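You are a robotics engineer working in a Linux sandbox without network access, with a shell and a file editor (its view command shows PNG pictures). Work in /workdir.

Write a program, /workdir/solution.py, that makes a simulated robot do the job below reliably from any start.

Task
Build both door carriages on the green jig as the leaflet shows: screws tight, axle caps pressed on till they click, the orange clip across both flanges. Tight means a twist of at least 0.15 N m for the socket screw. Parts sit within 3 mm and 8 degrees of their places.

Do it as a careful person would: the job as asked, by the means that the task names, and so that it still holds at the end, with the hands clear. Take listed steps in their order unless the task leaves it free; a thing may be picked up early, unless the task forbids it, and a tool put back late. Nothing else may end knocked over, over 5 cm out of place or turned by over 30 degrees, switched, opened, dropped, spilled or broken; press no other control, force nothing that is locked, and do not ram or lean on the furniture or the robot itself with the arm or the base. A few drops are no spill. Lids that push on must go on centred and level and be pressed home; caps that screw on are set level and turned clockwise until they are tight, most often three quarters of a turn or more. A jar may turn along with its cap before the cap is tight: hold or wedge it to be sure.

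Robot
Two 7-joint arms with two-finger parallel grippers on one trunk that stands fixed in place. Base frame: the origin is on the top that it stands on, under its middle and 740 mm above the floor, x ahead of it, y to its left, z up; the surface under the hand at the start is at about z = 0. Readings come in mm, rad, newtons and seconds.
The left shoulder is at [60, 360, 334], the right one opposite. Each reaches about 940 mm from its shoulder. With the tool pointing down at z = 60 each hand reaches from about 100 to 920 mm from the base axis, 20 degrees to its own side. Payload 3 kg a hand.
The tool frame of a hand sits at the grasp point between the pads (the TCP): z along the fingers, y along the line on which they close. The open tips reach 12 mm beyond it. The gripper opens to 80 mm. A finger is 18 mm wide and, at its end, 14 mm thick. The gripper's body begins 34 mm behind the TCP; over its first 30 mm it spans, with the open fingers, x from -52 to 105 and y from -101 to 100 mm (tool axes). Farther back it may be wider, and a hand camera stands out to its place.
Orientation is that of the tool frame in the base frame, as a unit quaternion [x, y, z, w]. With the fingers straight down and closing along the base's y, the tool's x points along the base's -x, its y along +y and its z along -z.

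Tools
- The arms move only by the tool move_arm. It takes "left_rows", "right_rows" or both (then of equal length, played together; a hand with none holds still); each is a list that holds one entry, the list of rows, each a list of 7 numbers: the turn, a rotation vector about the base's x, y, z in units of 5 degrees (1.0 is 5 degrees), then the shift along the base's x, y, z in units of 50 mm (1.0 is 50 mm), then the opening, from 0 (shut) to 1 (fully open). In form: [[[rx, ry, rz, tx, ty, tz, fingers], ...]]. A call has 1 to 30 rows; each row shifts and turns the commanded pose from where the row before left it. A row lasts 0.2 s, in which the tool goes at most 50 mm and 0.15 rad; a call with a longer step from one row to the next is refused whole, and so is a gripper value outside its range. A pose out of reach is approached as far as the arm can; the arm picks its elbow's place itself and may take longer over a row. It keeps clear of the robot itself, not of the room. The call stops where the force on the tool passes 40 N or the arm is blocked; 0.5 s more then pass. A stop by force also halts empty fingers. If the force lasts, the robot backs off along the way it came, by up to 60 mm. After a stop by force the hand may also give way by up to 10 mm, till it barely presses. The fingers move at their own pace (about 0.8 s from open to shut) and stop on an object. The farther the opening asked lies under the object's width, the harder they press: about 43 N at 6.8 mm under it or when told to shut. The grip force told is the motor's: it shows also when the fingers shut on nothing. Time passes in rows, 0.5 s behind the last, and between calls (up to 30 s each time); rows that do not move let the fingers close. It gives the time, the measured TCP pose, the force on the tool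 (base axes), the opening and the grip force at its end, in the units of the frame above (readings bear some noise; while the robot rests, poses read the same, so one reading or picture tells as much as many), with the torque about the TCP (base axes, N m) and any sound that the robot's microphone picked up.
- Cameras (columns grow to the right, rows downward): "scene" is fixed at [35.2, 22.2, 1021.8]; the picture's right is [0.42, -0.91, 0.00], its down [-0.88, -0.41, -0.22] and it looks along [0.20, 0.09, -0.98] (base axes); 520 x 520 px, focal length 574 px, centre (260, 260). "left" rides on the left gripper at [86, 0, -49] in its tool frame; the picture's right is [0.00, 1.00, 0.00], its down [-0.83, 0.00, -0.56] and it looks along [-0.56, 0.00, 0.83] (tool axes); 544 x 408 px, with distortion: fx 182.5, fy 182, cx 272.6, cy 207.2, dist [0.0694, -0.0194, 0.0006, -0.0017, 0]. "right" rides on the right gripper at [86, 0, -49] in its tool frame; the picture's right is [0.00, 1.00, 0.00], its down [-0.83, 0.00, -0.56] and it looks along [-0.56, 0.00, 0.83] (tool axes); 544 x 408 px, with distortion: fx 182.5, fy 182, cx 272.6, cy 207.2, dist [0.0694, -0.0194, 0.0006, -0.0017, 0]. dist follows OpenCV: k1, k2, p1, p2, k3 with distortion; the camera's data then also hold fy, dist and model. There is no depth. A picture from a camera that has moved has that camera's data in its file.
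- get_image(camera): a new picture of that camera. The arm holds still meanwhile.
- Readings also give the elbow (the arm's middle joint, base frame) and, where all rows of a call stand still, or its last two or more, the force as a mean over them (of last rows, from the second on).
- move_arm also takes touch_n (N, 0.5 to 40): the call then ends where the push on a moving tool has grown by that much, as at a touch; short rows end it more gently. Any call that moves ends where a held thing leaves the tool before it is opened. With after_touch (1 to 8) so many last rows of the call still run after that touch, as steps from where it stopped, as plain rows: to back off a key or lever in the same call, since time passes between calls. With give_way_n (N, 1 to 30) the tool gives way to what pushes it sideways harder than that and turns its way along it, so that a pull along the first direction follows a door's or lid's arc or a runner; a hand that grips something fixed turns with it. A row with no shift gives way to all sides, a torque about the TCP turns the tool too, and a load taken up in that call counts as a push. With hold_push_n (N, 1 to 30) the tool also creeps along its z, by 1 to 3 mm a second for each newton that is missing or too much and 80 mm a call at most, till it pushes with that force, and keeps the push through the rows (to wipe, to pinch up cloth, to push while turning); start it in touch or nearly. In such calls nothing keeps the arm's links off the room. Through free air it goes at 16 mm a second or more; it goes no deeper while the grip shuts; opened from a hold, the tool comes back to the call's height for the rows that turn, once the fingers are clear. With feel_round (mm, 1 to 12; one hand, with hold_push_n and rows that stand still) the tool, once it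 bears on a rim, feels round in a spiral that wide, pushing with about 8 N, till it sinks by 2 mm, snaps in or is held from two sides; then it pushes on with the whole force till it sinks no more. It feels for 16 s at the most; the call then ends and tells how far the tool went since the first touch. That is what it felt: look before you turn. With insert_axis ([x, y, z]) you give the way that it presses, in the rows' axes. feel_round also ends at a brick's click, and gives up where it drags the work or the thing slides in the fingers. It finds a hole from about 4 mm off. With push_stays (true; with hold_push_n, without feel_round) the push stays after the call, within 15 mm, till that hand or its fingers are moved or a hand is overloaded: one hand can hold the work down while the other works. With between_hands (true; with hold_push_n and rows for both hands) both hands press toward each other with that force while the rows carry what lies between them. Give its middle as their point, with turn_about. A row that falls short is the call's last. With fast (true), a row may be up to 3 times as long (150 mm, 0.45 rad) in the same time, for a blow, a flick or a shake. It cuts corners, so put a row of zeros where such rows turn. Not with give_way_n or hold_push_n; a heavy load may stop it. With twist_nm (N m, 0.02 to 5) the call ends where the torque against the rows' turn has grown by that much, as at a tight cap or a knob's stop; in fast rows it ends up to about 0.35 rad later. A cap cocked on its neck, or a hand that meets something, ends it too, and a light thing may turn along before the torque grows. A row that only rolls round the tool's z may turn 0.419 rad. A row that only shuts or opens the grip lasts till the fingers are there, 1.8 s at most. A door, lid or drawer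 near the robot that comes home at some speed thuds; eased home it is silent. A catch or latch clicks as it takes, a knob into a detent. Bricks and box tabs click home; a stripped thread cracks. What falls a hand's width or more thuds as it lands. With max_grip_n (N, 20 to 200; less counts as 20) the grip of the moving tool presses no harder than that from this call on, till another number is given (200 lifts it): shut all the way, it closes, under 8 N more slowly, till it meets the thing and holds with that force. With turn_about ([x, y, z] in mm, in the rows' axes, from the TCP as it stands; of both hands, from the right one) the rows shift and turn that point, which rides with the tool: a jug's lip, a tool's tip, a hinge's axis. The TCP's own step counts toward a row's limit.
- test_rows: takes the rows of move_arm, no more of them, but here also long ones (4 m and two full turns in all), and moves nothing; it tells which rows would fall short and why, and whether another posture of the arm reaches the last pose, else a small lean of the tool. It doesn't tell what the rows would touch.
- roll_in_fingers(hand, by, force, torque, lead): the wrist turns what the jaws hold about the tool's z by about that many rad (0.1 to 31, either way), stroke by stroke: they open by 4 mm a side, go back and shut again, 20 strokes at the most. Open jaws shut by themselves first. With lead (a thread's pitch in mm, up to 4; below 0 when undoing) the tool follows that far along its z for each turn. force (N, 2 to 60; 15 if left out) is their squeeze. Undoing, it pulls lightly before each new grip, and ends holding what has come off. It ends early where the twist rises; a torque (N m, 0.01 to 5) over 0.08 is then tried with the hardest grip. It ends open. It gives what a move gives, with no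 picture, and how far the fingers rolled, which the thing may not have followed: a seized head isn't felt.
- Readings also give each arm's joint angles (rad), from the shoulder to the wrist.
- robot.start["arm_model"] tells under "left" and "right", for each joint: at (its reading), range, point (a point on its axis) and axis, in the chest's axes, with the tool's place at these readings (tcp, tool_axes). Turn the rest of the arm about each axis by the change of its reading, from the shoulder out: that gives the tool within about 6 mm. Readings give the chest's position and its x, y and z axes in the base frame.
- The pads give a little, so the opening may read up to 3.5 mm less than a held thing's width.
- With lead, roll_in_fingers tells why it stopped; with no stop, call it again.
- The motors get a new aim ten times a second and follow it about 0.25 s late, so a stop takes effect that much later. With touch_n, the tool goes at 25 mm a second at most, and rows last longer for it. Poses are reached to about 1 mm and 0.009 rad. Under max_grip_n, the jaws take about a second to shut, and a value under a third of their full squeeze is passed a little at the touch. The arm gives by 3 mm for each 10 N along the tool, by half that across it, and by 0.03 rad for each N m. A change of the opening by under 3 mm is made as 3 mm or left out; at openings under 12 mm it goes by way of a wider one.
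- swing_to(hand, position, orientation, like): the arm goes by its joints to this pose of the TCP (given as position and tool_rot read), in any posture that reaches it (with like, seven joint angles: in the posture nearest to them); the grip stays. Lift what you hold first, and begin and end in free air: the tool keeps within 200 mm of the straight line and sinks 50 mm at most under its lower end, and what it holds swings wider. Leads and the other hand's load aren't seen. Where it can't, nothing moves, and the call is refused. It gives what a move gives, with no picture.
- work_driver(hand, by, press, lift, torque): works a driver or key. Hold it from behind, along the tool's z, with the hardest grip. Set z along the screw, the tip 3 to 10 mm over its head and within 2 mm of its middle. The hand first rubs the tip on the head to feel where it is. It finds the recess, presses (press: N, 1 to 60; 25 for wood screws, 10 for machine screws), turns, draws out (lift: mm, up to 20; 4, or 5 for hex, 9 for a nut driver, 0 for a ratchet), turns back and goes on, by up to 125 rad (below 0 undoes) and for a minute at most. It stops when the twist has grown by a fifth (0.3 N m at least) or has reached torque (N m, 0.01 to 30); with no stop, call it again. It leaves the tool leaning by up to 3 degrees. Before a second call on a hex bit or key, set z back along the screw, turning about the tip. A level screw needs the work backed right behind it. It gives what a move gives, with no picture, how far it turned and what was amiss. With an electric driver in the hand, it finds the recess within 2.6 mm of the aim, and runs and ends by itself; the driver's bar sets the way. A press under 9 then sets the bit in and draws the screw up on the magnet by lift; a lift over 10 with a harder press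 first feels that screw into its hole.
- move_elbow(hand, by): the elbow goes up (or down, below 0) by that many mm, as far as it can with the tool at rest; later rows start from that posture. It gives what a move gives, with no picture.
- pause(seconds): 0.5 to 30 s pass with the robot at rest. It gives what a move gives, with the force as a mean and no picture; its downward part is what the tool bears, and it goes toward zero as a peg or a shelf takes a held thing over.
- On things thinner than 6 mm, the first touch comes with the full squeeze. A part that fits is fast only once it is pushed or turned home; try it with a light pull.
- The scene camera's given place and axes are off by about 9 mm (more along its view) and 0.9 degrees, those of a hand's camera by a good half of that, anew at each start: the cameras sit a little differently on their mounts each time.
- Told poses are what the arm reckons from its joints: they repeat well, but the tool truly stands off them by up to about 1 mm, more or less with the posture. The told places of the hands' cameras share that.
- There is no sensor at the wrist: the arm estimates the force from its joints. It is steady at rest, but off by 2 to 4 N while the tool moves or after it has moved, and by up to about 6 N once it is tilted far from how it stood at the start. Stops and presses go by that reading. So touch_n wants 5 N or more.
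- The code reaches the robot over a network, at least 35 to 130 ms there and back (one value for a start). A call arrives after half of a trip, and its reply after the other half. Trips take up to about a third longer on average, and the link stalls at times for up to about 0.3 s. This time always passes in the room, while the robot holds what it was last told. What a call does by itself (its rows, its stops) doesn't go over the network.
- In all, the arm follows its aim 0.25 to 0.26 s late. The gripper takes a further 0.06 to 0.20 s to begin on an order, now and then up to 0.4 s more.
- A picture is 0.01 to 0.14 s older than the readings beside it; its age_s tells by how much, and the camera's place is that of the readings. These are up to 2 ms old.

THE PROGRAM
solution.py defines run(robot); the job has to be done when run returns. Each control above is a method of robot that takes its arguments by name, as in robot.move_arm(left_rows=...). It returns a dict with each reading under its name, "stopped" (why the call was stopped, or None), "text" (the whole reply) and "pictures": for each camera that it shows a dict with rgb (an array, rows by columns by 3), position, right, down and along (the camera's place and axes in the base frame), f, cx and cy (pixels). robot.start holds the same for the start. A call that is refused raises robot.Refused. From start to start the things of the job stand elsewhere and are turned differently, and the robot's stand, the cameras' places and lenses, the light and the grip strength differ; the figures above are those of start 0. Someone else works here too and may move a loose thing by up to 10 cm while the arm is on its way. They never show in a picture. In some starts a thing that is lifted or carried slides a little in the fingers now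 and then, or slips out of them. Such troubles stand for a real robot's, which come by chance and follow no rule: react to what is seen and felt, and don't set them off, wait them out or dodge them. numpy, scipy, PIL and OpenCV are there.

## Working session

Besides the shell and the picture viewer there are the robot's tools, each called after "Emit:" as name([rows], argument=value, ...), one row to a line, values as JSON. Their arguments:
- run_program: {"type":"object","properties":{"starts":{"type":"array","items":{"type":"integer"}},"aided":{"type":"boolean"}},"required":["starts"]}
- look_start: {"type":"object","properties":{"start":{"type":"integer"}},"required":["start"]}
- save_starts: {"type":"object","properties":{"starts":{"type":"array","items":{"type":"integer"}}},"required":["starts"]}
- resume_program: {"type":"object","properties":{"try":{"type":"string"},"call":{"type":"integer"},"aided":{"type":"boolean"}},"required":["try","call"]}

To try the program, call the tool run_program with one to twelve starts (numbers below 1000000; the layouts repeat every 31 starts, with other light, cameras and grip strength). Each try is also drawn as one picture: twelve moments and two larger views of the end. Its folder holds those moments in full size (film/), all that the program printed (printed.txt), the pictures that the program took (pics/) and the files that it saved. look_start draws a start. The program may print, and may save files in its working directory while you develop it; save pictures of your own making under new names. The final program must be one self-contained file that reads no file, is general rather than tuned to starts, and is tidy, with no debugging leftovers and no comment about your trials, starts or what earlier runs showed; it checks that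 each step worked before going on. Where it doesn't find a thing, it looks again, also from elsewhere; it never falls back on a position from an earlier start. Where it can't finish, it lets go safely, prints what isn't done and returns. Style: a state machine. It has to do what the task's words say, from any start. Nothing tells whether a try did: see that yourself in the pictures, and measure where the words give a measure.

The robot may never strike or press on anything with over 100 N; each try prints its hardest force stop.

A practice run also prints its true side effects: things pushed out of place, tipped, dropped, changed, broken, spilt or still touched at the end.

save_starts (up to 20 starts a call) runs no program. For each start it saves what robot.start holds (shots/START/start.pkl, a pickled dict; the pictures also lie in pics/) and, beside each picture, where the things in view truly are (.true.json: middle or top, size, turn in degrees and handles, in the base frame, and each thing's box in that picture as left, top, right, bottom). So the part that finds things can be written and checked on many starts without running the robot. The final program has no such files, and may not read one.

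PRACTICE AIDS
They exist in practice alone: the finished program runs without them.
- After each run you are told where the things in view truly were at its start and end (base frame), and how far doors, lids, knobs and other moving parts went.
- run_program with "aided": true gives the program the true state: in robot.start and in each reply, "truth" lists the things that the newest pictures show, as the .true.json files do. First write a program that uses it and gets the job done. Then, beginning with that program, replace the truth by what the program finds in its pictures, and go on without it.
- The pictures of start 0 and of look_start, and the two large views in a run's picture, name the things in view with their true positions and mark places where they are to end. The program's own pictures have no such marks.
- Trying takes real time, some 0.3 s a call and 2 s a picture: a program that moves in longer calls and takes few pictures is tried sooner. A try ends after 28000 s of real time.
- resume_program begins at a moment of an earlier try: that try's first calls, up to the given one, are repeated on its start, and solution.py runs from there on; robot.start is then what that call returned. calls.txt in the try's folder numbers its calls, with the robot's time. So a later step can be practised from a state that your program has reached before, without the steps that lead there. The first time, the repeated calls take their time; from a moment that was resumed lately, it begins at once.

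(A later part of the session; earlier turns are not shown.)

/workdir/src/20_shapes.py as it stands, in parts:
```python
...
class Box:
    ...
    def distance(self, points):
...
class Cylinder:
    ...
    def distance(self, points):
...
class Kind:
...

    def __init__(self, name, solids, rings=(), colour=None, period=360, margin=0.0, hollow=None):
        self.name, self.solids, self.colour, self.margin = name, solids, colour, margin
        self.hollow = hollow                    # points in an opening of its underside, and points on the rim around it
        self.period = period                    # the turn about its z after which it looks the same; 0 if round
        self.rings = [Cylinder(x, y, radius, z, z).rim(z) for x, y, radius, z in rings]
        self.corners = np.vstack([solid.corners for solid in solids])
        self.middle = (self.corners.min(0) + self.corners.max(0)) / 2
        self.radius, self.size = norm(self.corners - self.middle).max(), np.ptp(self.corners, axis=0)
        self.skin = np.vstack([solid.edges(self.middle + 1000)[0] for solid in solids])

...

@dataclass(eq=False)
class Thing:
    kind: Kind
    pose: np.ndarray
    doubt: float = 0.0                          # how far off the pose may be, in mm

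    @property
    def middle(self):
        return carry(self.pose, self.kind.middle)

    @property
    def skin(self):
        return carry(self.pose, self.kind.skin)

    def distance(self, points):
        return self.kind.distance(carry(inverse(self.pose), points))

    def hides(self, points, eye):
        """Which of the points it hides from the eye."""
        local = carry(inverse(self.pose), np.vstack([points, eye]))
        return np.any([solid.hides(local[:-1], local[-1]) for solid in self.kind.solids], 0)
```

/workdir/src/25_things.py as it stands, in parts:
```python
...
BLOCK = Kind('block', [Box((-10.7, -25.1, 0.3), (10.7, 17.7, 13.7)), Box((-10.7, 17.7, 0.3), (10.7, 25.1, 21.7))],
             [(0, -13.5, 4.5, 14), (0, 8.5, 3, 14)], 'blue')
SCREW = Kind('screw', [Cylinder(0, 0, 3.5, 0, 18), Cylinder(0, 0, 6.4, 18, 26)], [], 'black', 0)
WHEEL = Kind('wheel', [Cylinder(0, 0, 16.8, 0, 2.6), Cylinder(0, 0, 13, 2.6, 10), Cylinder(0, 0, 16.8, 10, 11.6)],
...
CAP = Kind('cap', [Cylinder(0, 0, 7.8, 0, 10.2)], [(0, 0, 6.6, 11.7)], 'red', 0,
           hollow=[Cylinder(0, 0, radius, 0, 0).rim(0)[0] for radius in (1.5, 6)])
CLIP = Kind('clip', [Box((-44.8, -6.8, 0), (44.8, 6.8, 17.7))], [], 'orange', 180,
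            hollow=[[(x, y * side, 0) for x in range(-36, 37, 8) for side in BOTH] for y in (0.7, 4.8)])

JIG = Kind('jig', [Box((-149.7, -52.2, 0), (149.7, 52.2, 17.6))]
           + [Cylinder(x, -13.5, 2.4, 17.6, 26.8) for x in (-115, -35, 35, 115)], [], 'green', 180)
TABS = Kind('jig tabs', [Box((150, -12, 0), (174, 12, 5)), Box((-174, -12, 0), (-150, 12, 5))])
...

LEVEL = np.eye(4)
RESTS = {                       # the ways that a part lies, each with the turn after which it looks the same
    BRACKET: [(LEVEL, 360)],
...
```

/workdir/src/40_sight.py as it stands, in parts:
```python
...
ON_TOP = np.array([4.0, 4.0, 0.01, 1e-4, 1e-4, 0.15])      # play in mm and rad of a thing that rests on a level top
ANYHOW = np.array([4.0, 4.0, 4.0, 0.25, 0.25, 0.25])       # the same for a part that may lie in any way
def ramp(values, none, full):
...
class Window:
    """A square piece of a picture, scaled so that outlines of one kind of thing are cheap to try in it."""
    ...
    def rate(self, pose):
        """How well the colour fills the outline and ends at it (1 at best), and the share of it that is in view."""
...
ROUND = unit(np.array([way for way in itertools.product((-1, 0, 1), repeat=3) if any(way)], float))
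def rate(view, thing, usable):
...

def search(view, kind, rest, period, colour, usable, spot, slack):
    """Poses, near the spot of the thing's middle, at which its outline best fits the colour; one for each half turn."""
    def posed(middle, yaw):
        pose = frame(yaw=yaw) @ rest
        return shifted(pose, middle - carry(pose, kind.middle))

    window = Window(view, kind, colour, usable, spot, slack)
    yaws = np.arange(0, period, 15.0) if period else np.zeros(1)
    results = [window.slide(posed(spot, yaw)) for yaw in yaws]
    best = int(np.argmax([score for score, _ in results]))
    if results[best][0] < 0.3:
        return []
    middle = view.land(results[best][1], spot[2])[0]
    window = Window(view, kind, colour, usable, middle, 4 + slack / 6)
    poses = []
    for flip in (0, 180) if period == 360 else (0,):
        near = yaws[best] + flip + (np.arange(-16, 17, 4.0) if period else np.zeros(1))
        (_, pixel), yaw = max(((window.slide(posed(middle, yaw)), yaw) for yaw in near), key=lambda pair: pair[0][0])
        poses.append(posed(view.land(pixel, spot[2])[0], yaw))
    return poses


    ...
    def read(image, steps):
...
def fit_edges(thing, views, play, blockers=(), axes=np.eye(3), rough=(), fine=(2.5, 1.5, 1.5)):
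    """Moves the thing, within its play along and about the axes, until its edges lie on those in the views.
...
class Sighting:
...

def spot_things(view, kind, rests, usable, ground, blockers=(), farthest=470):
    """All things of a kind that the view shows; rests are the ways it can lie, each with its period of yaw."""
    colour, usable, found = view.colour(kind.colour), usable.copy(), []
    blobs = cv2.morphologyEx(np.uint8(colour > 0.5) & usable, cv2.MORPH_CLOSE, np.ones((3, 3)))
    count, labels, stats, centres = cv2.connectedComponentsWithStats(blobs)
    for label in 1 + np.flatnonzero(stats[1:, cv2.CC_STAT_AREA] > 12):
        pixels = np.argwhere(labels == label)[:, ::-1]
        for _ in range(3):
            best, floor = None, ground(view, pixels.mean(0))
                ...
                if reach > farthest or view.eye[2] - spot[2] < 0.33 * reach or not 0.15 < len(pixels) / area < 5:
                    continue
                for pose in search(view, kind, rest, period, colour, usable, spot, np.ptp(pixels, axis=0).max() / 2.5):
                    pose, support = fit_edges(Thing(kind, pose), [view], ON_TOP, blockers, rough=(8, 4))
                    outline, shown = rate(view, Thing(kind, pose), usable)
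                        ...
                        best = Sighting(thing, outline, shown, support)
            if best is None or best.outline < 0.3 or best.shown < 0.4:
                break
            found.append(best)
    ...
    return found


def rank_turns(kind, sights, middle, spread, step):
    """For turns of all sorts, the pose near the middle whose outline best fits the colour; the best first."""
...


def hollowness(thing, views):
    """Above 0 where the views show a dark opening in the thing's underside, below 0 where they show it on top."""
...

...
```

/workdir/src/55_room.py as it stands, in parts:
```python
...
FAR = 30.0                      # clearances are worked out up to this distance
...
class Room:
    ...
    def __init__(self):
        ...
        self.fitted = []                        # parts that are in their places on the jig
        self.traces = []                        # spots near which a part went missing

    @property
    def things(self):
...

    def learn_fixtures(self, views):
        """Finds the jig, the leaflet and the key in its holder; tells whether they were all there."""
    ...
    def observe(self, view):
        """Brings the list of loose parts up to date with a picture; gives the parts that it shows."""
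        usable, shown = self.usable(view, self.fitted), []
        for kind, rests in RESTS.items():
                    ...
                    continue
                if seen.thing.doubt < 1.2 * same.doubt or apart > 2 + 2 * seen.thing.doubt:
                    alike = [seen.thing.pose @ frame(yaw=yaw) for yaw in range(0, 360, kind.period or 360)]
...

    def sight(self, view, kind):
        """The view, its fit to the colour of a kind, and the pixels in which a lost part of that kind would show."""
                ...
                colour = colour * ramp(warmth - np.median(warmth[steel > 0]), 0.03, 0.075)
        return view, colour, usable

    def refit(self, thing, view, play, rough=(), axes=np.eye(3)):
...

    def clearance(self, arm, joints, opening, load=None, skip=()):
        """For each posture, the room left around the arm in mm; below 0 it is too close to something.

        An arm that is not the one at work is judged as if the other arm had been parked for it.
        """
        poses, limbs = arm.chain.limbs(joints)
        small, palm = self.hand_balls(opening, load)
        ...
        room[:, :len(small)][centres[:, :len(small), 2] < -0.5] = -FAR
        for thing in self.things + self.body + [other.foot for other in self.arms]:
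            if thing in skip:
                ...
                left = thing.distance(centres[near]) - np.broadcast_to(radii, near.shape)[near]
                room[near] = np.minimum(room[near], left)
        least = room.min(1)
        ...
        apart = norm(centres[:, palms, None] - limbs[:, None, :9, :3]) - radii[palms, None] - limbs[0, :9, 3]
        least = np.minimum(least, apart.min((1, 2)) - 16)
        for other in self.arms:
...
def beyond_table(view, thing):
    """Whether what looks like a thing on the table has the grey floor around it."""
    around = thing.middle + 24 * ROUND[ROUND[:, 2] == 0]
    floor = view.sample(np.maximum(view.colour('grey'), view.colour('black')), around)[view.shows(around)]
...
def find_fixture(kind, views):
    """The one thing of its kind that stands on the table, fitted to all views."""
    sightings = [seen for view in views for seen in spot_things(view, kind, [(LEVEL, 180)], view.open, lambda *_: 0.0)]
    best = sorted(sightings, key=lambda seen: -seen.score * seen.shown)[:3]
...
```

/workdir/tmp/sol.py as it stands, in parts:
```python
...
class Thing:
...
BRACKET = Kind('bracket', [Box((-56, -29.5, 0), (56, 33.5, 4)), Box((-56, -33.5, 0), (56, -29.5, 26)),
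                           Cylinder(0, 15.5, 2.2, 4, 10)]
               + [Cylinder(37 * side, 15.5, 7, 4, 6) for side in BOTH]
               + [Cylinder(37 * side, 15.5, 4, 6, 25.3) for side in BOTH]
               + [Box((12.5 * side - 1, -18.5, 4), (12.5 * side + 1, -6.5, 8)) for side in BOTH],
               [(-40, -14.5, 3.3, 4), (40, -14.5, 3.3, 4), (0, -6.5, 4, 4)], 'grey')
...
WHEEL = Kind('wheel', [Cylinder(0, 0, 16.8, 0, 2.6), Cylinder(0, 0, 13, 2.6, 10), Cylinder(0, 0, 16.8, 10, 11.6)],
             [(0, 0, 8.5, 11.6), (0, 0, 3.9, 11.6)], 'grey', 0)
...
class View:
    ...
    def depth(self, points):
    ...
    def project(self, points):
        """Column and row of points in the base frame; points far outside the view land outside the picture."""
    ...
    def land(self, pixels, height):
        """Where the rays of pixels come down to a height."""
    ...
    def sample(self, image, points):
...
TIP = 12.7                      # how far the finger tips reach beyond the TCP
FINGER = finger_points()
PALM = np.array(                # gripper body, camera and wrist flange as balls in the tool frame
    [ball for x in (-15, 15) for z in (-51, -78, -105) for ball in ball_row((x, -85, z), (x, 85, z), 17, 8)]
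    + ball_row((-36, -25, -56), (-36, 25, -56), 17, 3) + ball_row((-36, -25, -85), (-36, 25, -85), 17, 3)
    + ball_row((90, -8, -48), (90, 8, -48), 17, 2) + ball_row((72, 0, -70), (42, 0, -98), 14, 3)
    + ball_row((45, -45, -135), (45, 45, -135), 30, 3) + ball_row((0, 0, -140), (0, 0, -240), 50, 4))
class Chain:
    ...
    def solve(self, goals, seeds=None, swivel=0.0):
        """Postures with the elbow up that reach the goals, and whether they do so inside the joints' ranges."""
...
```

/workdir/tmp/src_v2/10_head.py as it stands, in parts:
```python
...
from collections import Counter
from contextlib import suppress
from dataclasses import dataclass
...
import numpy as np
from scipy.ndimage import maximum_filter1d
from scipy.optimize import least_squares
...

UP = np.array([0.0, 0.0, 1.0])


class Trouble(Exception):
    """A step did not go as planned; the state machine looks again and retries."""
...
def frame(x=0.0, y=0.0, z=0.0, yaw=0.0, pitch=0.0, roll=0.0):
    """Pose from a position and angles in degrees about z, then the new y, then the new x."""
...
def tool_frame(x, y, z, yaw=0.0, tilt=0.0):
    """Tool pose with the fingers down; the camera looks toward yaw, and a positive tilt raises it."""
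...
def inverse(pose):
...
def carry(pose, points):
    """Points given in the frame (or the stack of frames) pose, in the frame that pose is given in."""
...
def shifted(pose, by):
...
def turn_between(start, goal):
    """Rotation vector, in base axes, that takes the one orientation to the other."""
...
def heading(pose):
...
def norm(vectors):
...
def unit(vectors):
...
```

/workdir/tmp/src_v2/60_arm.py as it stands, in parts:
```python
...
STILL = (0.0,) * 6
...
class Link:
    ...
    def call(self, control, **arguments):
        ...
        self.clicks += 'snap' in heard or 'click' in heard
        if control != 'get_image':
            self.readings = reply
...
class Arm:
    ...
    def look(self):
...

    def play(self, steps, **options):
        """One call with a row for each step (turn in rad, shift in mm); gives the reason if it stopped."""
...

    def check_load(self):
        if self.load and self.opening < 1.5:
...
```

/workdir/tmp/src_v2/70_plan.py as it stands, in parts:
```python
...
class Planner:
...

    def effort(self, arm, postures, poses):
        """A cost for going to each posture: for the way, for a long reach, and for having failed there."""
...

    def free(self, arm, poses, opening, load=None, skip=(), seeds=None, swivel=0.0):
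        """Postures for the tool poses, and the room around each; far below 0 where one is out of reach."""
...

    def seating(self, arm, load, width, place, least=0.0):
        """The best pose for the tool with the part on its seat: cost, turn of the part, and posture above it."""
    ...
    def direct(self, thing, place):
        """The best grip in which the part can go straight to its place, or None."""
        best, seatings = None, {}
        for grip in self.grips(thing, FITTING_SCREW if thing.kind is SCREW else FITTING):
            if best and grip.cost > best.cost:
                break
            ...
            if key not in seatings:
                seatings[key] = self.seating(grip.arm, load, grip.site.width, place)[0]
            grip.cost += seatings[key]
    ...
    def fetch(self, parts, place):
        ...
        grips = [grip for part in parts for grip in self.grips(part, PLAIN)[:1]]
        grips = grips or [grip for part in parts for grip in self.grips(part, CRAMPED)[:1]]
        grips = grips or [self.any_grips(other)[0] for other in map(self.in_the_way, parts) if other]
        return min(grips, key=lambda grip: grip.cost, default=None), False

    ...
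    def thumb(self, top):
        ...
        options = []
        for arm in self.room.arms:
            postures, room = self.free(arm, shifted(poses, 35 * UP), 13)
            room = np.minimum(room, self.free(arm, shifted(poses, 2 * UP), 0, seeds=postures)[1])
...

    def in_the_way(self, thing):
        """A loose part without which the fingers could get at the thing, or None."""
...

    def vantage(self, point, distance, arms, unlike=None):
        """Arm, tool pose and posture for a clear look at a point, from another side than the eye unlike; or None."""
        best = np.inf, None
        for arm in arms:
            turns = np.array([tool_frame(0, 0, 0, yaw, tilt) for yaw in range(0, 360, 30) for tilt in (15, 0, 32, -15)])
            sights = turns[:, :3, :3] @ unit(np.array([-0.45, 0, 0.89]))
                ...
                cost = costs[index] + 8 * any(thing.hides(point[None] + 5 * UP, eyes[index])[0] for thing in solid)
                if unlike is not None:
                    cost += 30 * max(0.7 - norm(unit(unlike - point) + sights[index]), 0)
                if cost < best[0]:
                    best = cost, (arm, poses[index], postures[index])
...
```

View /workdir/tmp/a.png

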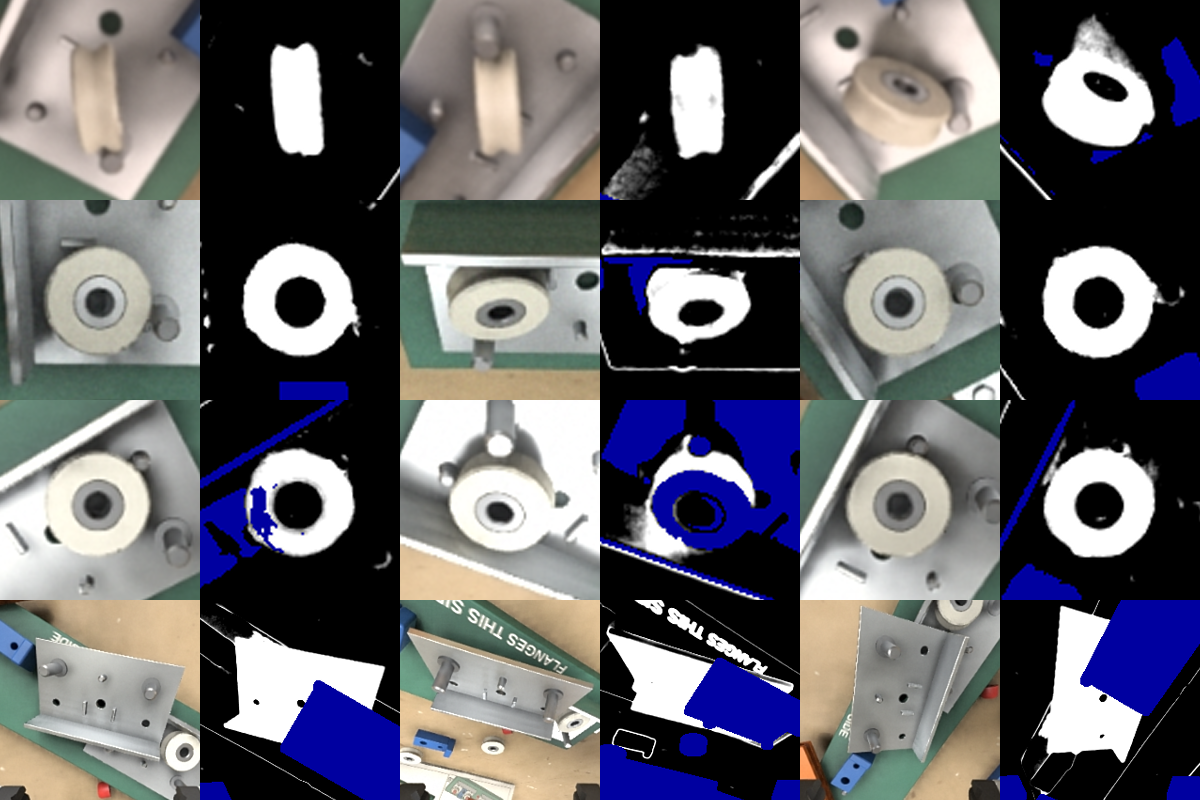

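```bash
cd /workdir; python - <<'E'
def sub(f,a,b,n=1):
    s=open(f).read(); assert s.count(a)>=1,(f,a); open(f,'w').write(s.replace(a,b,n))
sub('src/10_head.py','import maximum_filter1d','import binary_fill_holes, maximum_filter1d')
s=open('src/40_sight.py').read(); s=s[:s.index('def rank_turns')]
s+='''def rank_turns(kind, sights, middle, reach, step):
    """For turns of all sorts, the pose near the middle whose outline best fits the colour; the best first."""
    grid = middle + np.stack(np.meshgrid(*[np.arange(-reach, reach + 0.1, step)] * 3), -1).reshape(-1, 3)
    grid = grid[grid[:, 2] > 0.3 * kind.size.min()]
    windows = [Window(view, kind, colour, usable, middle, 1.6 * reach * view.lens[0, 0] / norm(middle - view.eye))
               for view, colour, usable in sights]
    places, found = [window.places(grid) for window in windows], []
    pitches = range(0, 61, 15) if kind is BRACKET else range(0, 181, 30)
    for pitch, yaw, spin in itertools.product(pitches, range(0, 360, 15), range(0, kind.period or 1, 90)):
        if pitch % 180 or spin == 0 and yaw < max(kind.period, 1):
            turn = frame(yaw=yaw, pitch=pitch) @ frame(yaw=spin) @ frame(*-kind.middle)
            scores = sum(window.scores(shifted(turn, middle))[place] for window, place in zip(windows, places))
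            found.append((scores.max(), shifted(turn, grid[scores.argmax()])))
    return [pose for _, pose in sorted(found, key=lambda entry: -entry[0])]


def wrong_way_up(thing, views):
    """How far (0 to 1) the views fail to show a dark opening in the thing's underside, or show one on its top."""
    doubts = []
    for view in views if thing.kind.hollow else []:
        facing = unit(thing.middle - view.eye) @ thing.pose[:3, 2]
        face = thing.pose @ frame(z=thing.kind.size[2] * (facing < 0))
        inner, rim = (view.sample(view.smooth, carry(face, points))[:, 0].mean() + 5 for points in thing.kind.hollow)
        dark = ramp(1 - inner / rim, 0.05, 0.3)
        doubts.append(ramp(abs(facing), 0.1, 0.45) * (dark if facing < 0 else 1 - dark))
    return sum(doubts) / len(views)


def locate(kind, sights, spot, blockers):
    """A part that lies in any way near the spot, from sights (view, colour, usable pixels) of it from several sides."""
    def fitted(pose):
        pose, support = fit_edges(Thing(kind, pose), views, ANYHOW, blockers, rough=() if kind is WHEEL else (4,),
                                  fine=(3, 2, 1.5, 1.5))
        thing = Thing(kind, pose)
        outline, shown = np.mean([Window(view, kind, colour, usable, thing.middle, 0).rate(pose)
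                                  for view, colour, usable in sights], 0)
        return Sighting(thing, outline, shown, support * (1 - wrong_way_up(thing, views)))

    views, starts = [view for view, _, _ in sights], []
    rough = rank_turns(kind, sights, spot * [1, 1, 0] + 27 * UP, 27, 3)[0]
    axes = slice(0 if kind.period else 2, 3)
    for pose in rank_turns(kind, sights, carry(rough, kind.middle), 6, 1.5):
        if len(starts) < 16 and all(np.abs(pose - other)[:3, axes].max() > 0.35 for other in starts):
            starts.append(pose)
    found = sorted(map(fitted, starts), key=lambda seen: -seen.score)[:3]
    if kind is not BRACKET:
        flips = [frame(*kind.middle, roll=roll) @ frame(*-kind.middle) for roll in (0, 90, 180, 270)]
        found += [fitted(seen.thing.pose @ flip) for seen in found for flip in flips]
    return max(found, key=lambda seen: seen.score)
'''
open('src/40_sight.py','w').write(s)
sub('src/55_room.py','''        return view, colour, usable
''','''        solid = binary_fill_holes(cv2.morphologyEx(np.uint8(colour > 0.5), cv2.MORPH_OPEN, np.ones((3, 3))))
        return view, np.maximum(colour, solid & (colour <= 0.5)), usable
''')
sub('tmp/t18.py','hollowness','wrong_way_up')
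E
python tmp/t18.py wheel cap clip bracket | awk '{print}' | sed 's/ yaw.* out/ out/'
```

```text
0 cap d [-0.  1.  0.] tilt 91 90 out 0.79 sh 1.00 sup 0.68 hol 0.02 low 0.4 1.0s
2 cap d [-1.  0.  1.] tilt 121 120 out 0.85 sh 1.00 sup 0.77 hol 0.01 low -0.5 1.0s
4 wheel d [-0.  0.  0.] tilt 92 90 out 0.61 sh 0.98 sup 0.41  low 22.0 0.7s
5 wheel d [ 0. -0.  0.] tilt 10 11 out 0.56 sh 0.99 sup 0.69  low 18.3 0.7s
6 clip d [-1. -0. -0.] tilt 90 90 out 0.90 sh 1.00 sup 0.59 hol 0.18 low -0.1 1.2s
10 wheel d [-1. -1.  0.] tilt 15 166 out 0.75 sh 0.97 sup 0.59  low 22.2 0.8s
11 cap d [-1. -1.  1.] tilt 179 180 out 0.85 sh 1.00 sup 0.80 hol 0.00 low 1.8 1.0s
12 cap d [-1. -1.  1.] tilt 178 180 out 0.84 sh 1.00 sup 0.80 hol 0.00 low 1.6 1.0s
13 wheel d [-1. -1.  1.] tilt 36 34 out 0.88 sh 0.98 sup 0.63  low 18.6 0.8s
14 wheel d [ 1. -1.  4.] tilt 92 90 out 0.69 sh 0.77 sup 0.25  low 4.5 0.7s
16 wheel d [ 1. -1. -0.] tilt 177 0 out 0.85 sh 0.84 sup 0.70  low -0.9 0.7s
17 wheel d [ 1. -1. -1.] tilt 10 168 out 0.54 sh 0.82 sup 0.66  low 21.9 0.7s
19 clip d [ 1. -2. -0.] tilt 90 90 out 0.78 sh 0.96 sup 0.82 hol 0.05 low 17.7 1.2s
20 cap d [ 0. -1. -0.] tilt 87 90 out 0.75 sh 1.00 sup 0.45 hol 0.15 low -0.2 1.0s
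21 cap d [ 0. -2. -1.] tilt 89 90 out 0.78 sh 1.00 sup 0.59 hol 0.03 low -1.3 0.9s
22 cap d [ 1. -2.  1.] tilt 124 120 out 0.87 sh 1.00 sup 0.75 hol 0.00 low 17.3 1.0s
23 bracket d [ 17. -19.  -1.] tilt 33 26 out 0.62 sh 0.81 sup 0.12  low 7.7 1.8s
26 wheel d [ 1. -1. -0.] tilt 1 0 out 0.73 sh 0.89 sup 0.66  low -0.3 0.7s
27 cap d [ 0. -1. -2.] tilt 0 0 out 0.88 sh 1.00 sup 0.79 hol 0.00 low -0.8 1.0s
28 wheel d [ 1. -1. -0.] tilt 1 180 out 0.89 sh 1.00 sup 0.76  low -0.1 0.8s
29 wheel d [ 0. -0.  1.] tilt 5 172 out 0.89 sh 1.00 sup 0.81  low 19.2 0.8s
30 cap d [-0. -1.  2.] tilt 178 180 out 0.78 sh 1.00 sup 0.81 hol 0.00 low 20.3 1.1s
32 cap d [ 0. -1. -0.] tilt 7 8 out 0.83 sh 1.00 sup 0.78 hol 0.00 low 22.5 1.1s
33 clip d [ 0. -1. -0.] tilt 89 90 out 0.90 sh 1.00 sup 0.74 hol 0.10 low -0.1 1.2s
34 wheel d [ 1. -1.  1.] tilt 177 180 out 0.86 sh 0.92 sup 0.74  low 0.0 0.7s
35 wheel d [ 1. -1.  0.] tilt 1 180 out 0.90 sh 1.00 sup 0.76  low -0.0 0.8s
37 cap d [ 1. -0.  3.] tilt 170 180 out 0.59 sh 1.00 sup 0.55 hol 0.33 low 21.1 1.1s
39 wheel d [ 0. -1. -0.] tilt 177 0 out 0.86 sh 1.00 sup 0.74  low -0.9 0.7s
40 cap d [-0. -2. -1.] tilt 16 90 out 0.82 sh 1.00 sup 0.50 hol 0.00 low 18.1 1.1s
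43 cap d [ 1. -2. -0.] tilt 90 90 out 0.77 sh 0.86 sup 0.56 hol 0.02 low -0.1 1.0s
44 wheel d [-0. -1. -0.] tilt 0 180 out 0.82 sh 1.00 sup 0.64  low -0.2 0.7s
45 cap d [ 0. -1. -1.] tilt 1 0 out 0.86 sh 1.00 sup 0.68 hol 0.00 low -0.6 1.0s
46 cap d [ 0. -1. -2.] tilt 1 0 out 0.73 sh 1.00 sup 0.65 hol 0.00 low 21.2 1.0s
47 clip d [ 0. -1.  0.] tilt 89 87 out 0.81 sh 1.00 sup 0.57 hol 0.15 low 19.0 1.3s
48 wheel d [ 0. -0.  1.] tilt 176 180 out 0.86 sh 1.00 sup 0.87  low -0.3 0.7s
```

```bash
cd /workdir; cat > tmp/ed.py <<'E'
def sub(f,a,b,n=1):
    f='/workdir/src/'+f if '/' not in f else f
    s=open(f).read(); assert s.count(a)>=1,(f,a); open(f,'w').write(s.replace(a,b,n))
def cut(f,a,b,new):
    """replace from a up to (not including) b; b None = end"""
    f='/workdir/src/'+f if '/' not in f else f
    s=open(f).read(); i=s.index(a); j=len(s) if b is None else s.index(b,i+1); open(f,'w').write(s[:i]+new+s[j:])
E
python - <<'E'
exec(open('tmp/ed.py').read())
sub('10_head.py','from contextlib import suppress','from contextlib import contextmanager, suppress')
sub('10_head.py','UP = np.array([0.0, 0.0, 1.0])\n','UP = np.array([0.0, 0.0, 1.0])\nLEVEL = np.eye(4)\n')
sub('20_shapes.py','''margin=0.0, hollow=None):
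''','''margin=0.0, rest=LEVEL, hollow=None):
''')
sub('20_shapes.py','''        self.hollow = hollow ''','''        self.rest = rest                        # how it usually lies on a level top
        self.hollow = hollow ''')
sub('20_shapes.py','''how far off the pose may be, in mm
''','''how far off the pose may be, in mm
    checked: bool = True                        # whether it is known how it lies
    astray: np.ndarray = None                   # its pose over the top under it, unless it lies in its usual way

    @property
    def lie(self):
        return self.kind.rest if self.astray is None else self.astray

    @property
    def ground(self):
        """The frame of the top under it."""
        return self.pose @ inverse(self.lie)
''')
sub('25_things.py',"[], 'black', 0)","[], 'black', 0,\n             rest=frame(z=2.9, pitch=79))")
cut('25_things.py','\nLEVEL = np.eye(4)',None,'')
sub('25_things.py','\nJIG = Kind','PARTS = (BRACKET, BLOCK, CLIP, WHEEL, CAP, SCREW)\n\nJIG = Kind')
sub('40_sight.py','''def search(view, kind, rest, period, colour, usable, spot, slack):''','''def search(view, kind, colour, usable, spot, slack):''')
sub('40_sight.py','pose = frame(yaw=yaw) @ rest','pose = frame(yaw=yaw) @ kind.rest')
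sub('40_sight.py','''    window = Window(view, kind, colour, usable, spot, slack)
''','''    window, period = Window(view, kind, colour, usable, spot, slack), 360 if kind is SCREW else kind.period
''')
cut('40_sight.py','def spot_things(','            if best is None or','''def blobs(view, kind, mask, ground, least):
    """The pixels of each patch of a mask that is near enough, and of about the right size, to be a thing of the kind."""
    _, labels, stats, _ = cv2.connectedComponentsWithStats(mask)
    for label in 1 + np.flatnonzero(stats[1:, cv2.CC_STAT_AREA] > 12):
        pixels = np.argwhere(labels == label)[:, ::-1]
        if blob_spot(view, kind, pixels, ground, least) is not None:
            yield pixels


def blob_spot(view, kind, pixels, ground, least):
    """Where the middle of a thing that shows at these pixels would be; None if they cannot show such a thing."""
    spot = view.land(pixels.mean(0), ground(view, pixels.mean(0)) + carry(kind.rest, kind.middle)[2])[0]
    reach = norm(spot - view.eye)
    area = np.prod(np.sort(kind.size)[1:]) * (view.lens[0, 0] / max(view.depth(spot), 1)) ** 2
    return spot if reach < 470 and view.eye[2] - spot[2] > 0.33 * reach and least < len(pixels) / area < 5 else None


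def spot_things(view, kind, usable, ground, blockers=()):
    """All things of a kind that the view shows lying in their usual way."""
    colour, usable, found = view.colour(kind.colour), usable.copy(), []
    for pixels in blobs(cv2.morphologyEx(np.uint8(colour > 0.5) & usable, cv2.MORPH_CLOSE, np.ones((3, 3)))):
        for _ in range(3):
            best, floor, spot = None, ground(view, pixels.mean(0)), blob_spot(view, kind, pixels, ground, 0.15)
            if spot is None:
                break
            for pose in search(view, kind, colour, usable, spot, np.ptp(pixels, axis=0).max() / 2.5):
                pose, support = fit_edges(Thing(kind, pose), [view], ON_TOP, blockers, rough=(8, 4))
                outline, shown = rate(view, Thing(kind, pose), usable)
                thing = Thing(kind, pose, (norm(spot - view.eye) / 200 / max(shown * min(2 * support, 1), 0.1)) ** 2)
                if ground(view, view.project(thing.middle)) == floor and (not best or outline + support > best.score):
                    best = Sighting(thing, outline, shown, support)
''')
cut('40_sight.py','def blobs(','def blob_spot(','''def blobs(mask):
    """The pixels of each patch of a mask."""
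    _, labels, stats, _ = cv2.connectedComponentsWithStats(mask)
    return [np.argwhere(labels == label)[:, ::-1] for label in 1 + np.flatnonzero(stats[1:, cv2.CC_STAT_AREA] > 12)]


''')
sub('40_sight.py','len(starts) < 16','len(starts) < (16 if kind.period else 40)')
open('src/40_sight.py','a').write('''

def settled(thing):
    """A located part with the way that it lies worked out: in its usual way on the table, or astray."""
    kind, pose = thing.kind, thing.pose
    if kind is WHEEL and pose[2, 2] < 0:
        pose = pose @ frame(z=kind.size[2], roll=180)
    if not kind.period:
        pose = pose @ frame(yaw=np.degrees(np.arctan2(-pose[2, 1], -pose[2, 0])))
    floor = max(thing.skin[:, 2].min(), 0)
    if floor < 3 and pose[2, :3] @ kind.rest[2, :3] > np.cos(np.radians(12 if kind.radius < 20 else 4)):
        usual = frame(yaw=heading(pose @ inverse(kind.rest))) @ kind.rest
        return Thing(kind, shifted(usual, (thing.middle - carry(usual, kind.middle)) * [1, 1, 0]), 0.5)
    return Thing(kind, pose, astray=shifted(pose, [*-thing.middle[:2], -floor]))
''')
# room
sub('55_room.py','''        self.traces = []                        # spots near which a part went missing
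''','''        self.traces = []                        # spots near which a part went missing
        self.mirages = []                       # what was taken for a part and turned out to be none
''')
sub('55_room.py','''    def learn_fixtures(''','''    @property
    def obstacles(self):
        return self.things + self.body + [arm.foot for arm in self.arms]

    def learn_fixtures(''')
cut('55_room.py','        usable, shown = self.usable(view, self.fitted), []','                if seen.thing.doubt < 1.2','''        strays = [thing for thing in self.loose if thing.astray is not None]
        usable, shown = self.usable(view, self.fitted + strays), []
        for kind in PARTS:
            known = [thing for thing in self.loose if thing.kind is kind and thing not in strays]
            solid = [thing for thing in self.things if thing.kind is not kind]
            ground = self.ground if kind is SCREW else self.table_or_jig
            sightings = [seen for seen in spot_things(view, kind, usable, ground, solid)
                         if seen.sound and not (kind is SCREW and beyond_table(view, seen.thing))]
            for seen in sorted(sightings, key=lambda seen: -seen.score):
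                same = min(known, key=lambda thing: norm(thing.middle - seen.thing.middle), default=None)
                apart = np.inf if same is None else norm(same.middle - seen.thing.middle)
                if apart > max(0.7 * kind.radius, 24 * (kind is SCREW)) + 3:
                    self.suspect(seen.thing)
                    shown.append(seen.thing)
                    continue
''')
sub('55_room.py','''    def sight(self, view, kind):''','''    def suspect(self, thing):
        """Notes something that may be a part, for a closer look."""
        if all(other.kind is not thing.kind or norm(other.middle - thing.middle) > 20 for other in self.mirages):
            thing.checked = False
            self.loose.append(thing)

    def find_clue(self, view, kind):
        """Notes the largest patch of a kind's colour that no known thing accounts for."""
        _, colour, usable = self.sight(view, kind)
        count = len(self.loose)
        patches = blobs(cv2.morphologyEx(np.uint8(colour > 0.5) & usable, cv2.MORPH_OPEN, np.ones((3, 3))))
        for pixels in sorted(patches, key=len, reverse=True):
            spot = blob_spot(view, kind, pixels, self.table_or_jig, 0.22)
            if spot is not None and len(self.loose) == count:
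                thing = Thing(kind, shifted(kind.rest, spot - carry(kind.rest, kind.middle)))
                if not beyond_table(view, thing):
                    self.suspect(thing)

    def sight(self, view, kind):''')
sub('55_room.py','def clearance(self, arm, joints, opening, load=None, skip=()):','def clearance(self, arm, joints, opening, load=None, skip=(), slack=0.0):')
sub('55_room.py','''had been parked for it.
''','''had been parked for it.
        The margin that it keeps from its own links is less by the slack.
''')
sub('55_room.py','for thing in self.things + self.body + [other.foot for other in self.arms]:','for thing in self.obstacles:')
sub('55_room.py','room[near] = np.minimum(room[near], left)','room[near] = np.minimum(room[near], left + slack * (thing is arm.foot))')
sub('55_room.py','apart.min((1, 2)) - 16)','apart.min((1, 2)) - 16 + slack)')
sub('55_room.py','around = thing.middle + 24 * ROUND','around = thing.middle + (thing.kind.radius + 10) * ROUND')
sub('55_room.py','spot_things(view, kind, [(LEVEL, 180)], view.open,','spot_things(view, kind, view.open,')
# arm
sub('60_arm.py',"if control != 'get_image':","if control in ('move_arm', 'swing_to'):")
cut('60_arm.py','    def play(self','    def check_load','''    def rows(self, steps):
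        """The argument that gives this hand a row for each step (turn in rad, shift in mm)."""
        rows = [[*np.degrees(step[:3]) / 5, *step[3:] / 50, self.order / 80] for step in np.array(steps, float)]
        return {f'{self.side}_rows': [np.array(rows).tolist()]}

    def steps(self, poses):
        stops = np.array([self.told, *map(self.as_told, poses)])
        return np.c_[turn_between(stops[:-1], stops[1:]), np.diff(stops[:, :3, 3], axis=0)]

    def play(self, steps, **options):
        """One call that makes the steps; gives the reason if it stopped."""
        reply = self.link.call('move_arm', **self.rows(steps), **options)
        self.check_load()
        return reply['stopped']

    def send(self, poses, rests=0, **options):
        """One call that leads the tool from where it is through the poses."""
        return self.play([*self.steps(poses), *[STILL] * rests], **options)

    def reaches(self, pose):
        """Whether the robot itself knows a posture for the pose that is clear of its body."""
        return 'no clear posture' not in self.link.call('test_rows', **self.rows(self.steps([pose])))['text']

''')
# plan
cut('70_plan.py','@dataclass\nclass Site','    def effort(','''@dataclass
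class Site:
    """A spot for the fingers on a part that lies in its usual way, in the frame of the top under it."""
    pose: np.ndarray                            # the fingers close along its y
    width: float
    cost: float = 0.0
    fits: bool = True                           # whether the part can go to its place in this grip


SITES = {
    BRACKET: [Site(frame(x, -31.5, 12.5 + 2 * (x != 0)), 4, abs(x) / 8, abs(x) < 30) for x in (0, -26, 26, -46, 46)],
    BLOCK: [Site(frame(0, y, 8, 90), 22, abs(y) / 3) for y in (0, -14, 14)]
    + [Site(frame(z=8), 51, 2, False), Site(frame(0, -6, 7, roll=90), 14, 2, False)],
    SCREW: [Site(frame(21.6, 0, 6.2), 13), Site(frame(13, 0, 6.2, 90), 27, 3, False)],
    WHEEL: [Site(frame(0, 0, 6.5, yaw), 34) for yaw in range(0, 180, 15)] + [Site(frame(z=6, roll=90), 12, 2, False)],
    CAP: [Site(frame(0, 0, 6.5, yaw), 16) for yaw in range(0, 180, 15)] + [Site(frame(z=6, roll=90), 12, 2, False)],
    CLIP: [Site(frame(x, 0, 8), 14, abs(x) / 6, abs(x) < 20) for x in (0, -15, 15, -34, 34)]
    + [Site(frame(x, 0, 9, roll=90), 18, 2, False) for x in (0, -34, 34)],
}
LANDINGS = {        # ways to let a stray part go: its axis, that axis's angle from upright, leeway, turns still needed
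    BRACKET: [(2, 0, 30, 0), (2, 90, 20, 1)],
    BLOCK: [(2, 0, 25, 0), (0, 0, 20, 1), (0, 180, 20, 1)],
    SCREW: [(2, 79, 35, 0)],
    WHEEL: [(2, 0, 45, 0), (2, 180, 45, 0)],
    CAP: [(2, 0, 33, 0), (2, 90, 22, 1)],
    CLIP: [(2, 0, 15, 0), (0, 0, 3, 1), (0, 180, 3, 1)],
}


@dataclass
class Manner:
    """A family of grips that is tried at each site."""
    tilts: tuple
    skews: tuple = (0,)                         # degrees by which the closing fingers may turn the part
    lifts: tuple = (0, 2.5)                     # how far above the site the fingers may stay
    shorts: tuple = (0,)                        # how far short of the site they may stay
    spares: tuple = (15, 7)                     # how much wider than the part they open
    swivels: tuple = (0.0,)                     # how far the elbow is swung aside
    rise: float = 55.0                          # how far back from the grip the way in begins
    slack: float = 0.0                          # how much nearer than usual the hand may come to its own arm


FITTING = Manner((0, 11, -11), lifts=(0,))
FITTING_SCREW = Manner((45, 41, 49), lifts=(0,))
PLAIN = Manner((0, 11, -11, 22, -22, 34, 45, 53, -45), skews=(0, 22, -22))
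CRAMPED = Manner((-22, 22, 34, 45, 50, 53, 56), (0, 22, -22), (0,), (0, 2.5), (8,), (0.0, 0.5, -0.5), 35.0, 14.0)
PINCH = np.array([4.0, 8.0])                    # how far the TCP stays behind a site along the fingers, and above it
SHOVE = 55.0                                    # how far a part is pushed to get it into the open
TURN_COST = 30.0                                # of each further turn that a stray part needs
STROKE = 72.0                                   # degrees that the fingers can turn a screw between flange and block


def loosened(width):
    """The opening at which the fingers just let go of a part."""
    return max(width + 6.5, 13.0)


def lowest(tilt):
    """How low over a top the TCP of a tilted tool can be."""
    lean = np.radians(tilt)
    return max(1.2 + TIP * np.cos(lean) + 9 * abs(np.sin(lean)), 15.2 + 1.25 * (tilt - 53))


def backed_off(poses, by):
    """Tool poses drawn back, half along the fingers and half upward."""
    return shifted(poses, by * unit(UP - poses[..., :3, 2]))


@dataclass
class Grip:
    """One way for one arm to take a part, or else to shove it."""
    arm: Arm
    thing: Thing
    manner: Manner
    local: np.ndarray                           # the tool in the frame of the top under the part
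    held: np.ndarray                            # the part in the tool frame, once the fingers have closed
    width: float
    opening: float
    cost: float
    shove: np.ndarray = None                    # the shift by which the shut fingers push the part
    posture: np.ndarray = None                  # at the hover

    @property
    def pose(self):
        return self.thing.ground @ self.local

    @property
    def hover(self):
        return backed_off(self.pose, self.manner.rise)

    @property
    def load(self):
        return Thing(self.thing.kind, self.held)


def ways_to_hold(thing, manner):
    """For each grip in that manner the tool pose, the part's pose in it, its width, the room to add, and a cost."""
    kind, fitting = thing.kind, manner in (FITTING, FITTING_SCREW)
    flips, ideal = ((0,), 45) if manner is FITTING_SCREW else ((0, 180), 0)
    lifts = PLAIN.lifts if thing.pose[2, 3] > 8 else manner.lifts
    for site in SITES[kind]:
        spot = thing.lie @ inverse(kind.rest) @ site.pose
        point, yaw, slope = spot[:3, 3], np.degrees(np.arctan2(-spot[0, 1], spot[1, 1])), np.degrees(np.arcsin(spot[2, 1].clip(-1, 1)))
        if abs(slope) > 27 or fitting and not site.fits:
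            continue
        for skew in manner.skews if kind.period or kind is SCREW and site.fits else (0,):
            turned = frame(*point, yaw + skew) @ inverse(frame(*point, yaw, roll=slope)) @ thing.lie
            for flip, tilt, lift, short in itertools.product(flips, manner.tilts, lifts, manner.shorts):
                back = PINCH[0] * np.sin(np.radians(tilt)) + short * np.sign(tilt)
                height = max(point[2] + PINCH[1], lowest(tilt)) + lift
                local = frame(*point[:2], height, yaw + flip + skew) @ tool_frame(back, 0, 0, 0, tilt)
                cost = site.cost + abs(tilt - ideal) / 5 + (abs(skew) + abs(slope)) / 3 + 1.5 * (lift + short)
                yield local, inverse(local) @ turned, site.width, abs(skew) / 2, cost


TILTS = np.array([tool_frame(0, 0, 0, 0, tilt) for tilt in range(-60, 57, 2)])


def landing(load):
    """How best to lay a stray part down: a cost, the turns still needed then, and its pose over the table."""
    poses = TILTS @ load.pose
    low = carry(poses, load.kind.skin)[..., 2].min(1)
    hand = np.minimum(carry(TILTS, FINGER)[..., 2].min(1), (carry(TILTS, PALM[:, :3])[..., 2] - PALM[:, 3] - 3).min(1))
    fall = np.maximum(low - hand + 0.7, 0)
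    options = [(3 * TURN_COST + 20 * np.abs(TILTS[:, 2, 0]), 3)]
    for axis, angle, leeway, turns in LANDINGS[load.kind]:
        off = np.abs(np.degrees(np.arccos(poses[:, 2, axis].clip(-1, 1))) - angle) / leeway
        options.append((np.where(off < 1, turns * TURN_COST + 10 * off, np.inf), turns))
    costs, turns = min(((costs + fall + np.maximum(fall - 5, 0) ** 2, turns) for costs, turns in options),
                       key=lambda option: option[0].min())
    best = np.argmin(costs)
    return costs[best], turns, shifted(poses[best], (fall - low)[best] * UP)


class Planner:
    """Chooses grips, poses over the jig, free spots and viewpoints that the arms can reach without touching."""

    def __init__(self, room):
        self.room = room
        self.spoilt = []                        # tool poses from which a try came to nothing

    @contextmanager
    def trying(self, pose):
        """If what is done from this tool pose ends in trouble, others are preferred from then on."""
        try:
            yield
        except Trouble as trouble:
            if not isinstance(trouble, Dropped):
                self.spoilt.append(pose)
            raise

''')
cut('70_plan.py','    def free(self','    def seating(','''    def free(self, arm, poses, opening, load=None, skip=(), seeds=None, swivel=0.0, slack=0.0):
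        """Postures for the tool poses, and the room around each; far below 0 where one is out of reach."""
        postures, fine = arm.chain.solve(poses, seeds, swivel)
        room = np.full(len(poses), -FAR)
        if fine.any():
            room[fine] = self.room.clearance(arm, postures[fine], opening, load, skip, slack)
        return postures, room

    def neighbours(self, thing, within, skip=()):
        return [other for other in self.room.obstacles if other is not thing and other not in skip
                and other.distance(thing.skin).min() < within]

    def grips(self, thing, manner, skip=()):
        """The grips on a part that touch nothing else, the best first."""
        ways, found = list(ways_to_hold(thing, manner)), []
        for arm, spare, swivel in itertools.product(self.room.arms, manner.spares, manner.swivels):
            grips = [Grip(arm, thing, manner, local, held, width, max(width + spare + more, 13),
                          cost + 2.5 * (spare < 10) + 4 * abs(swivel)) for local, held, width, more, cost in ways]
            for size in {(grip.width, grip.opening) for grip in grips}:
                found += self.sift([grip for grip in grips if (grip.width, grip.opening) == size], skip, swivel)
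        if thing.astray is not None:
            for grip in found:
                grip.cost += landing(grip.load)[0]
        elif len(manner.skews) > 1:
            for other in self.neighbours(thing, 0.4 * thing.kind.radius, skip):
                least = min(other.distance(thing.skin).min(), 1) - 0.5
                found = [grip for grip in found if other.distance(carry(grip.pose @ grip.held, thing.kind.skin)).min() > least]
        return sorted(found, key=lambda grip: grip.cost)

    def sift(self, grips, skip=(), swivel=0.0):
        """Those of some grips, all of one arm and one size, that have room."""
        arm, thing, opening, slack = grips[0].arm, grips[0].thing, grips[0].opening, grips[0].manner.slack
        poses = thing.ground @ np.array([grip.local for grip in grips])
        low, room = self.free(arm, poses, opening, None, skip, None, swivel, slack)
        good = np.flatnonzero(room >= 0)
        if not len(good):
            return []
        hovers = backed_off(poses[good], grips[0].manner.rise)
        high, above = self.free(arm, hovers, opening, None, skip, low[good], swivel, slack)
        on_the_way = self.room.clearance(arm, 0.7 * low[good] + 0.3 * high, opening, None, skip, slack)
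        others = [self.room.clearance(arm, low[good], width, None, [thing, *skip], slack) for width in (grips[0].width, opening)]
        costs = self.effort(arm, high, hovers) + 0.6 * np.maximum(7 - np.min(others, 0), 0)
        for index, posture, cost in zip(good, high, costs):
            grips[index].posture, grips[index].cost = posture, grips[index].cost + cost
        return [grips[index] for index in good[np.min([above - 2, on_the_way, *others], 0) >= 0]]

    def shoves(self, thing):
        """Ways to push a part into the open with the shut fingers."""
        others, ground, ways, found = self.neighbours(thing, 150), thing.ground, [], []
        for angle in range(0, 360, 15):
            way = frame(yaw=angle)[:3, 0]
            rooms = [min((other.distance(thing.skin + way * step).min() for other in others), default=FAR)
                     for step in np.linspace(0, SHOVE, 7)]
            if min(rooms) < min(rooms[0] - 1, 3) or rooms[-1] < min(rooms[0] + 8, FAR):
                continue
            for yaw, tilt in itertools.product(range(0, 360, 90), PLAIN.tilts):
                pose = tool_frame(0, 0, ground[2, 3] + lowest(tilt), angle + yaw, tilt)
                tips = carry(pose, np.vstack([FINGER, FINGER * [1, -1, 1]]))
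                tips, edge = (tips[tips[:, 2] < top] for top in (thing.skin[:, 2].max() + 3, ground[2, 3] + 5))
                pose[:2, 3] = (thing.middle - edge.mean(0))[:2]
                behind = (thing.skin @ way).min() - ((tips + pose[:3, 3] * [1, 1, 0]) @ way).max() - 3
                cost = 22 + abs(tilt) / 5 - min(rooms[-1], 50) / 4
                ways.append((inverse(ground) @ shifted(pose, behind * way), cost, (SHOVE + 3) * way))
        for arm in self.room.arms if ways else []:
            for grip in self.sift([Grip(arm, thing, CRAMPED, local, LEVEL, 0, 0, cost, shove) for local, cost, shove in ways]):
                poses = np.array([shifted(grip.pose, grip.shove * share) for share in (0.25, 0.5, 0.75, 1)])
                poses = np.array([*poses, backed_off(poses[-1], 20)])
                if self.free(arm, poses, 0, None, [thing], [grip.posture] * len(poses), slack=CRAMPED.slack)[1].min() >= 0:
                    found.append(grip)
        return found

    def last_resort(self, thing):
        """The best cramped grip or shove that the robot can reach, or None."""
        grips = sorted(self.grips(thing, CRAMPED) + self.shoves(thing), key=lambda grip: grip.cost)
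        return next((grip for grip in grips[:150] if grip.arm.reaches(grip.pose)), None)

''')
cut('70_plan.py','        best, seatings = None, {}','            if best and grip.cost','''        if thing.astray is not None:
            return None
        best, seatings = None, {}
        for grip in self.grips(thing, FITTING_SCREW if thing.kind is SCREW else FITTING):
''')
sub('70_plan.py','grip.site.width, place)[0]','grip.width, place)[0]')
cut('70_plan.py','        grips = grips or [grip for part in parts for grip in self.grips(part, CRAMPED)','        return min(grips, key=lambda grip: grip.cost, default','''        grips = grips or [grip for grip in map(self.clear_way, parts) if grip]
        grips = grips or [grip for grip in map(self.last_resort, parts) if grip]
''')
cut('70_plan.py','    def in_the_way(','    def vantage(','''    def clear_way(self, thing):
        """A grip on a loose part without which the fingers could get at the thing, or None."""
        return next((grip for other in self.neighbours(thing, 45) if other in self.room.loose
                     and self.grips(thing, PLAIN, [other]) for grip in self.grips(other, PLAIN)), None)

    def open_spots(self, arm, kind):
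        """Some spots of bare table, the handiest first."""
        here, jig = arm.pose[:3, 3], self.room.jig.middle
        spots = np.array([(x, y, 6) for x in range(130, 540, 20) for y in jig[1] + np.arange(-340, 341, 20)])
        spots = spots[np.abs(spots[:, 1]) < 430]
        room = np.min([thing.distance(spots) for thing in self.room.obstacles], 0) - kind.radius
        costs = norm(spots - here) / 200 + norm(spots - jig) / 150 + np.maximum(55 - room, 0) / 10
        costs[room < 12] = np.inf
        while np.isfinite(costs.min()):
            spot = spots[np.argmin(costs)]
            costs[norm(spots - spot) < 50] = np.inf
            yield spot

    def lay_down(self, grip, place):
        """Tool pose, posture above it, and the part as it will lie, for laying it where it is well taken again."""
        arm, kind, load, fallback = grip.arm, grip.thing.kind, grip.arm.load, None
        _, turns, lie = (0, 0, kind.rest) if grip.thing.astray is None else landing(load)
        lie = shifted(lie, -carry(lie, kind.middle) * [1, 1, 0])
        lie = shifted(lie, max(0.5 - carry(lie @ inverse(load.pose), FINGER)[:, 2].min(), 0) * UP)
        for spot in itertools.islice(self.open_spots(arm, kind), 14):
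            poses = np.array([frame(*spot[:2], 0, yaw) @ lie @ inverse(load.pose) for yaw in range(0, 360, 30)])
            low, below = self.free(arm, shifted(poses, 3 * UP), loosened(grip.width) + 6, load)
            high, above = self.free(arm, backed_off(poses, 25), grip.width, load, seeds=low)
            efforts = self.effort(arm, high, poses) + 0.4 * np.maximum(8 - below, 0)
            for index in [index for index in np.argsort(efforts) if min(below[index], above[index]) >= 0.5][:4]:
                lying = settled(Thing(kind, poses[index] @ load.pose), right=not turns)
                fallback = fallback or (poses[index], high[index], lying)
                again = self.grips(lying, PLAIN)[:1] if turns else filter(None, [self.direct(lying, place)])
                if any(grip.cost < max(9, turns * TURN_COST) for grip in again):
                    return poses[index], high[index], lying
        if fallback is None:
            raise Trouble(f'no free spot for the {kind.name}')
        return fallback

''')
sub('70_plan.py','def vantage(self, point, distance, arms, unlike=None):','def vantage(self, point, distance, unlike):')
sub('70_plan.py','from another side than the eye unlike; or None.','from other sides than the views unlike; or None.')
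sub('70_plan.py','        for arm in arms:\n            turns = np.array([tool_frame(0, 0, 0, yaw, tilt)','        for arm in self.room.arms:\n            turns = np.array([tool_frame(0, 0, 0, yaw, tilt)')
sub('70_plan.py','''                if unlike is not None:
                    cost += 30 * max(0.7 - norm(unit(unlike - point) + sights[index]), 0)
''','''                cost += sum(30 * max(0.7 - norm(unit(view.eye - point) + sights[index]), 0) for view in unlike)
''')
sub('40_sight.py','def settled(thing):\n    """A located part with the way that it lies worked out: in its usual way on the table, or astray."""','def settled(thing, right=False):\n    """A part with the way that it lies worked out: in its usual way on the table (or taken to fall so), or astray."""')
sub('40_sight.py','    if floor < 3 and pose','    if right or floor < 3 and pose')
E
grep -n "RESTS\|\.site\b\|ground_frame\|any_grips" src/*.py
```

```text
src/90_job.py:177:        if not max(grip.site.width - 4, 1.5) < arm.opening < grip.site.width + 1.5:
src/90_job.py:197:        arm, width = self.arm, self.grip.site.width
src/90_job.py:231:        cost, self.turn, posture = self.planner.seating(arm, arm.load, self.grip.site.width, self.place, -2)
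src/90_job.py:247:            arm.grip(loosened(self.grip.site.width))
src/90_job.py:249:            arm.grip(loosened(self.grip.site.width))
```

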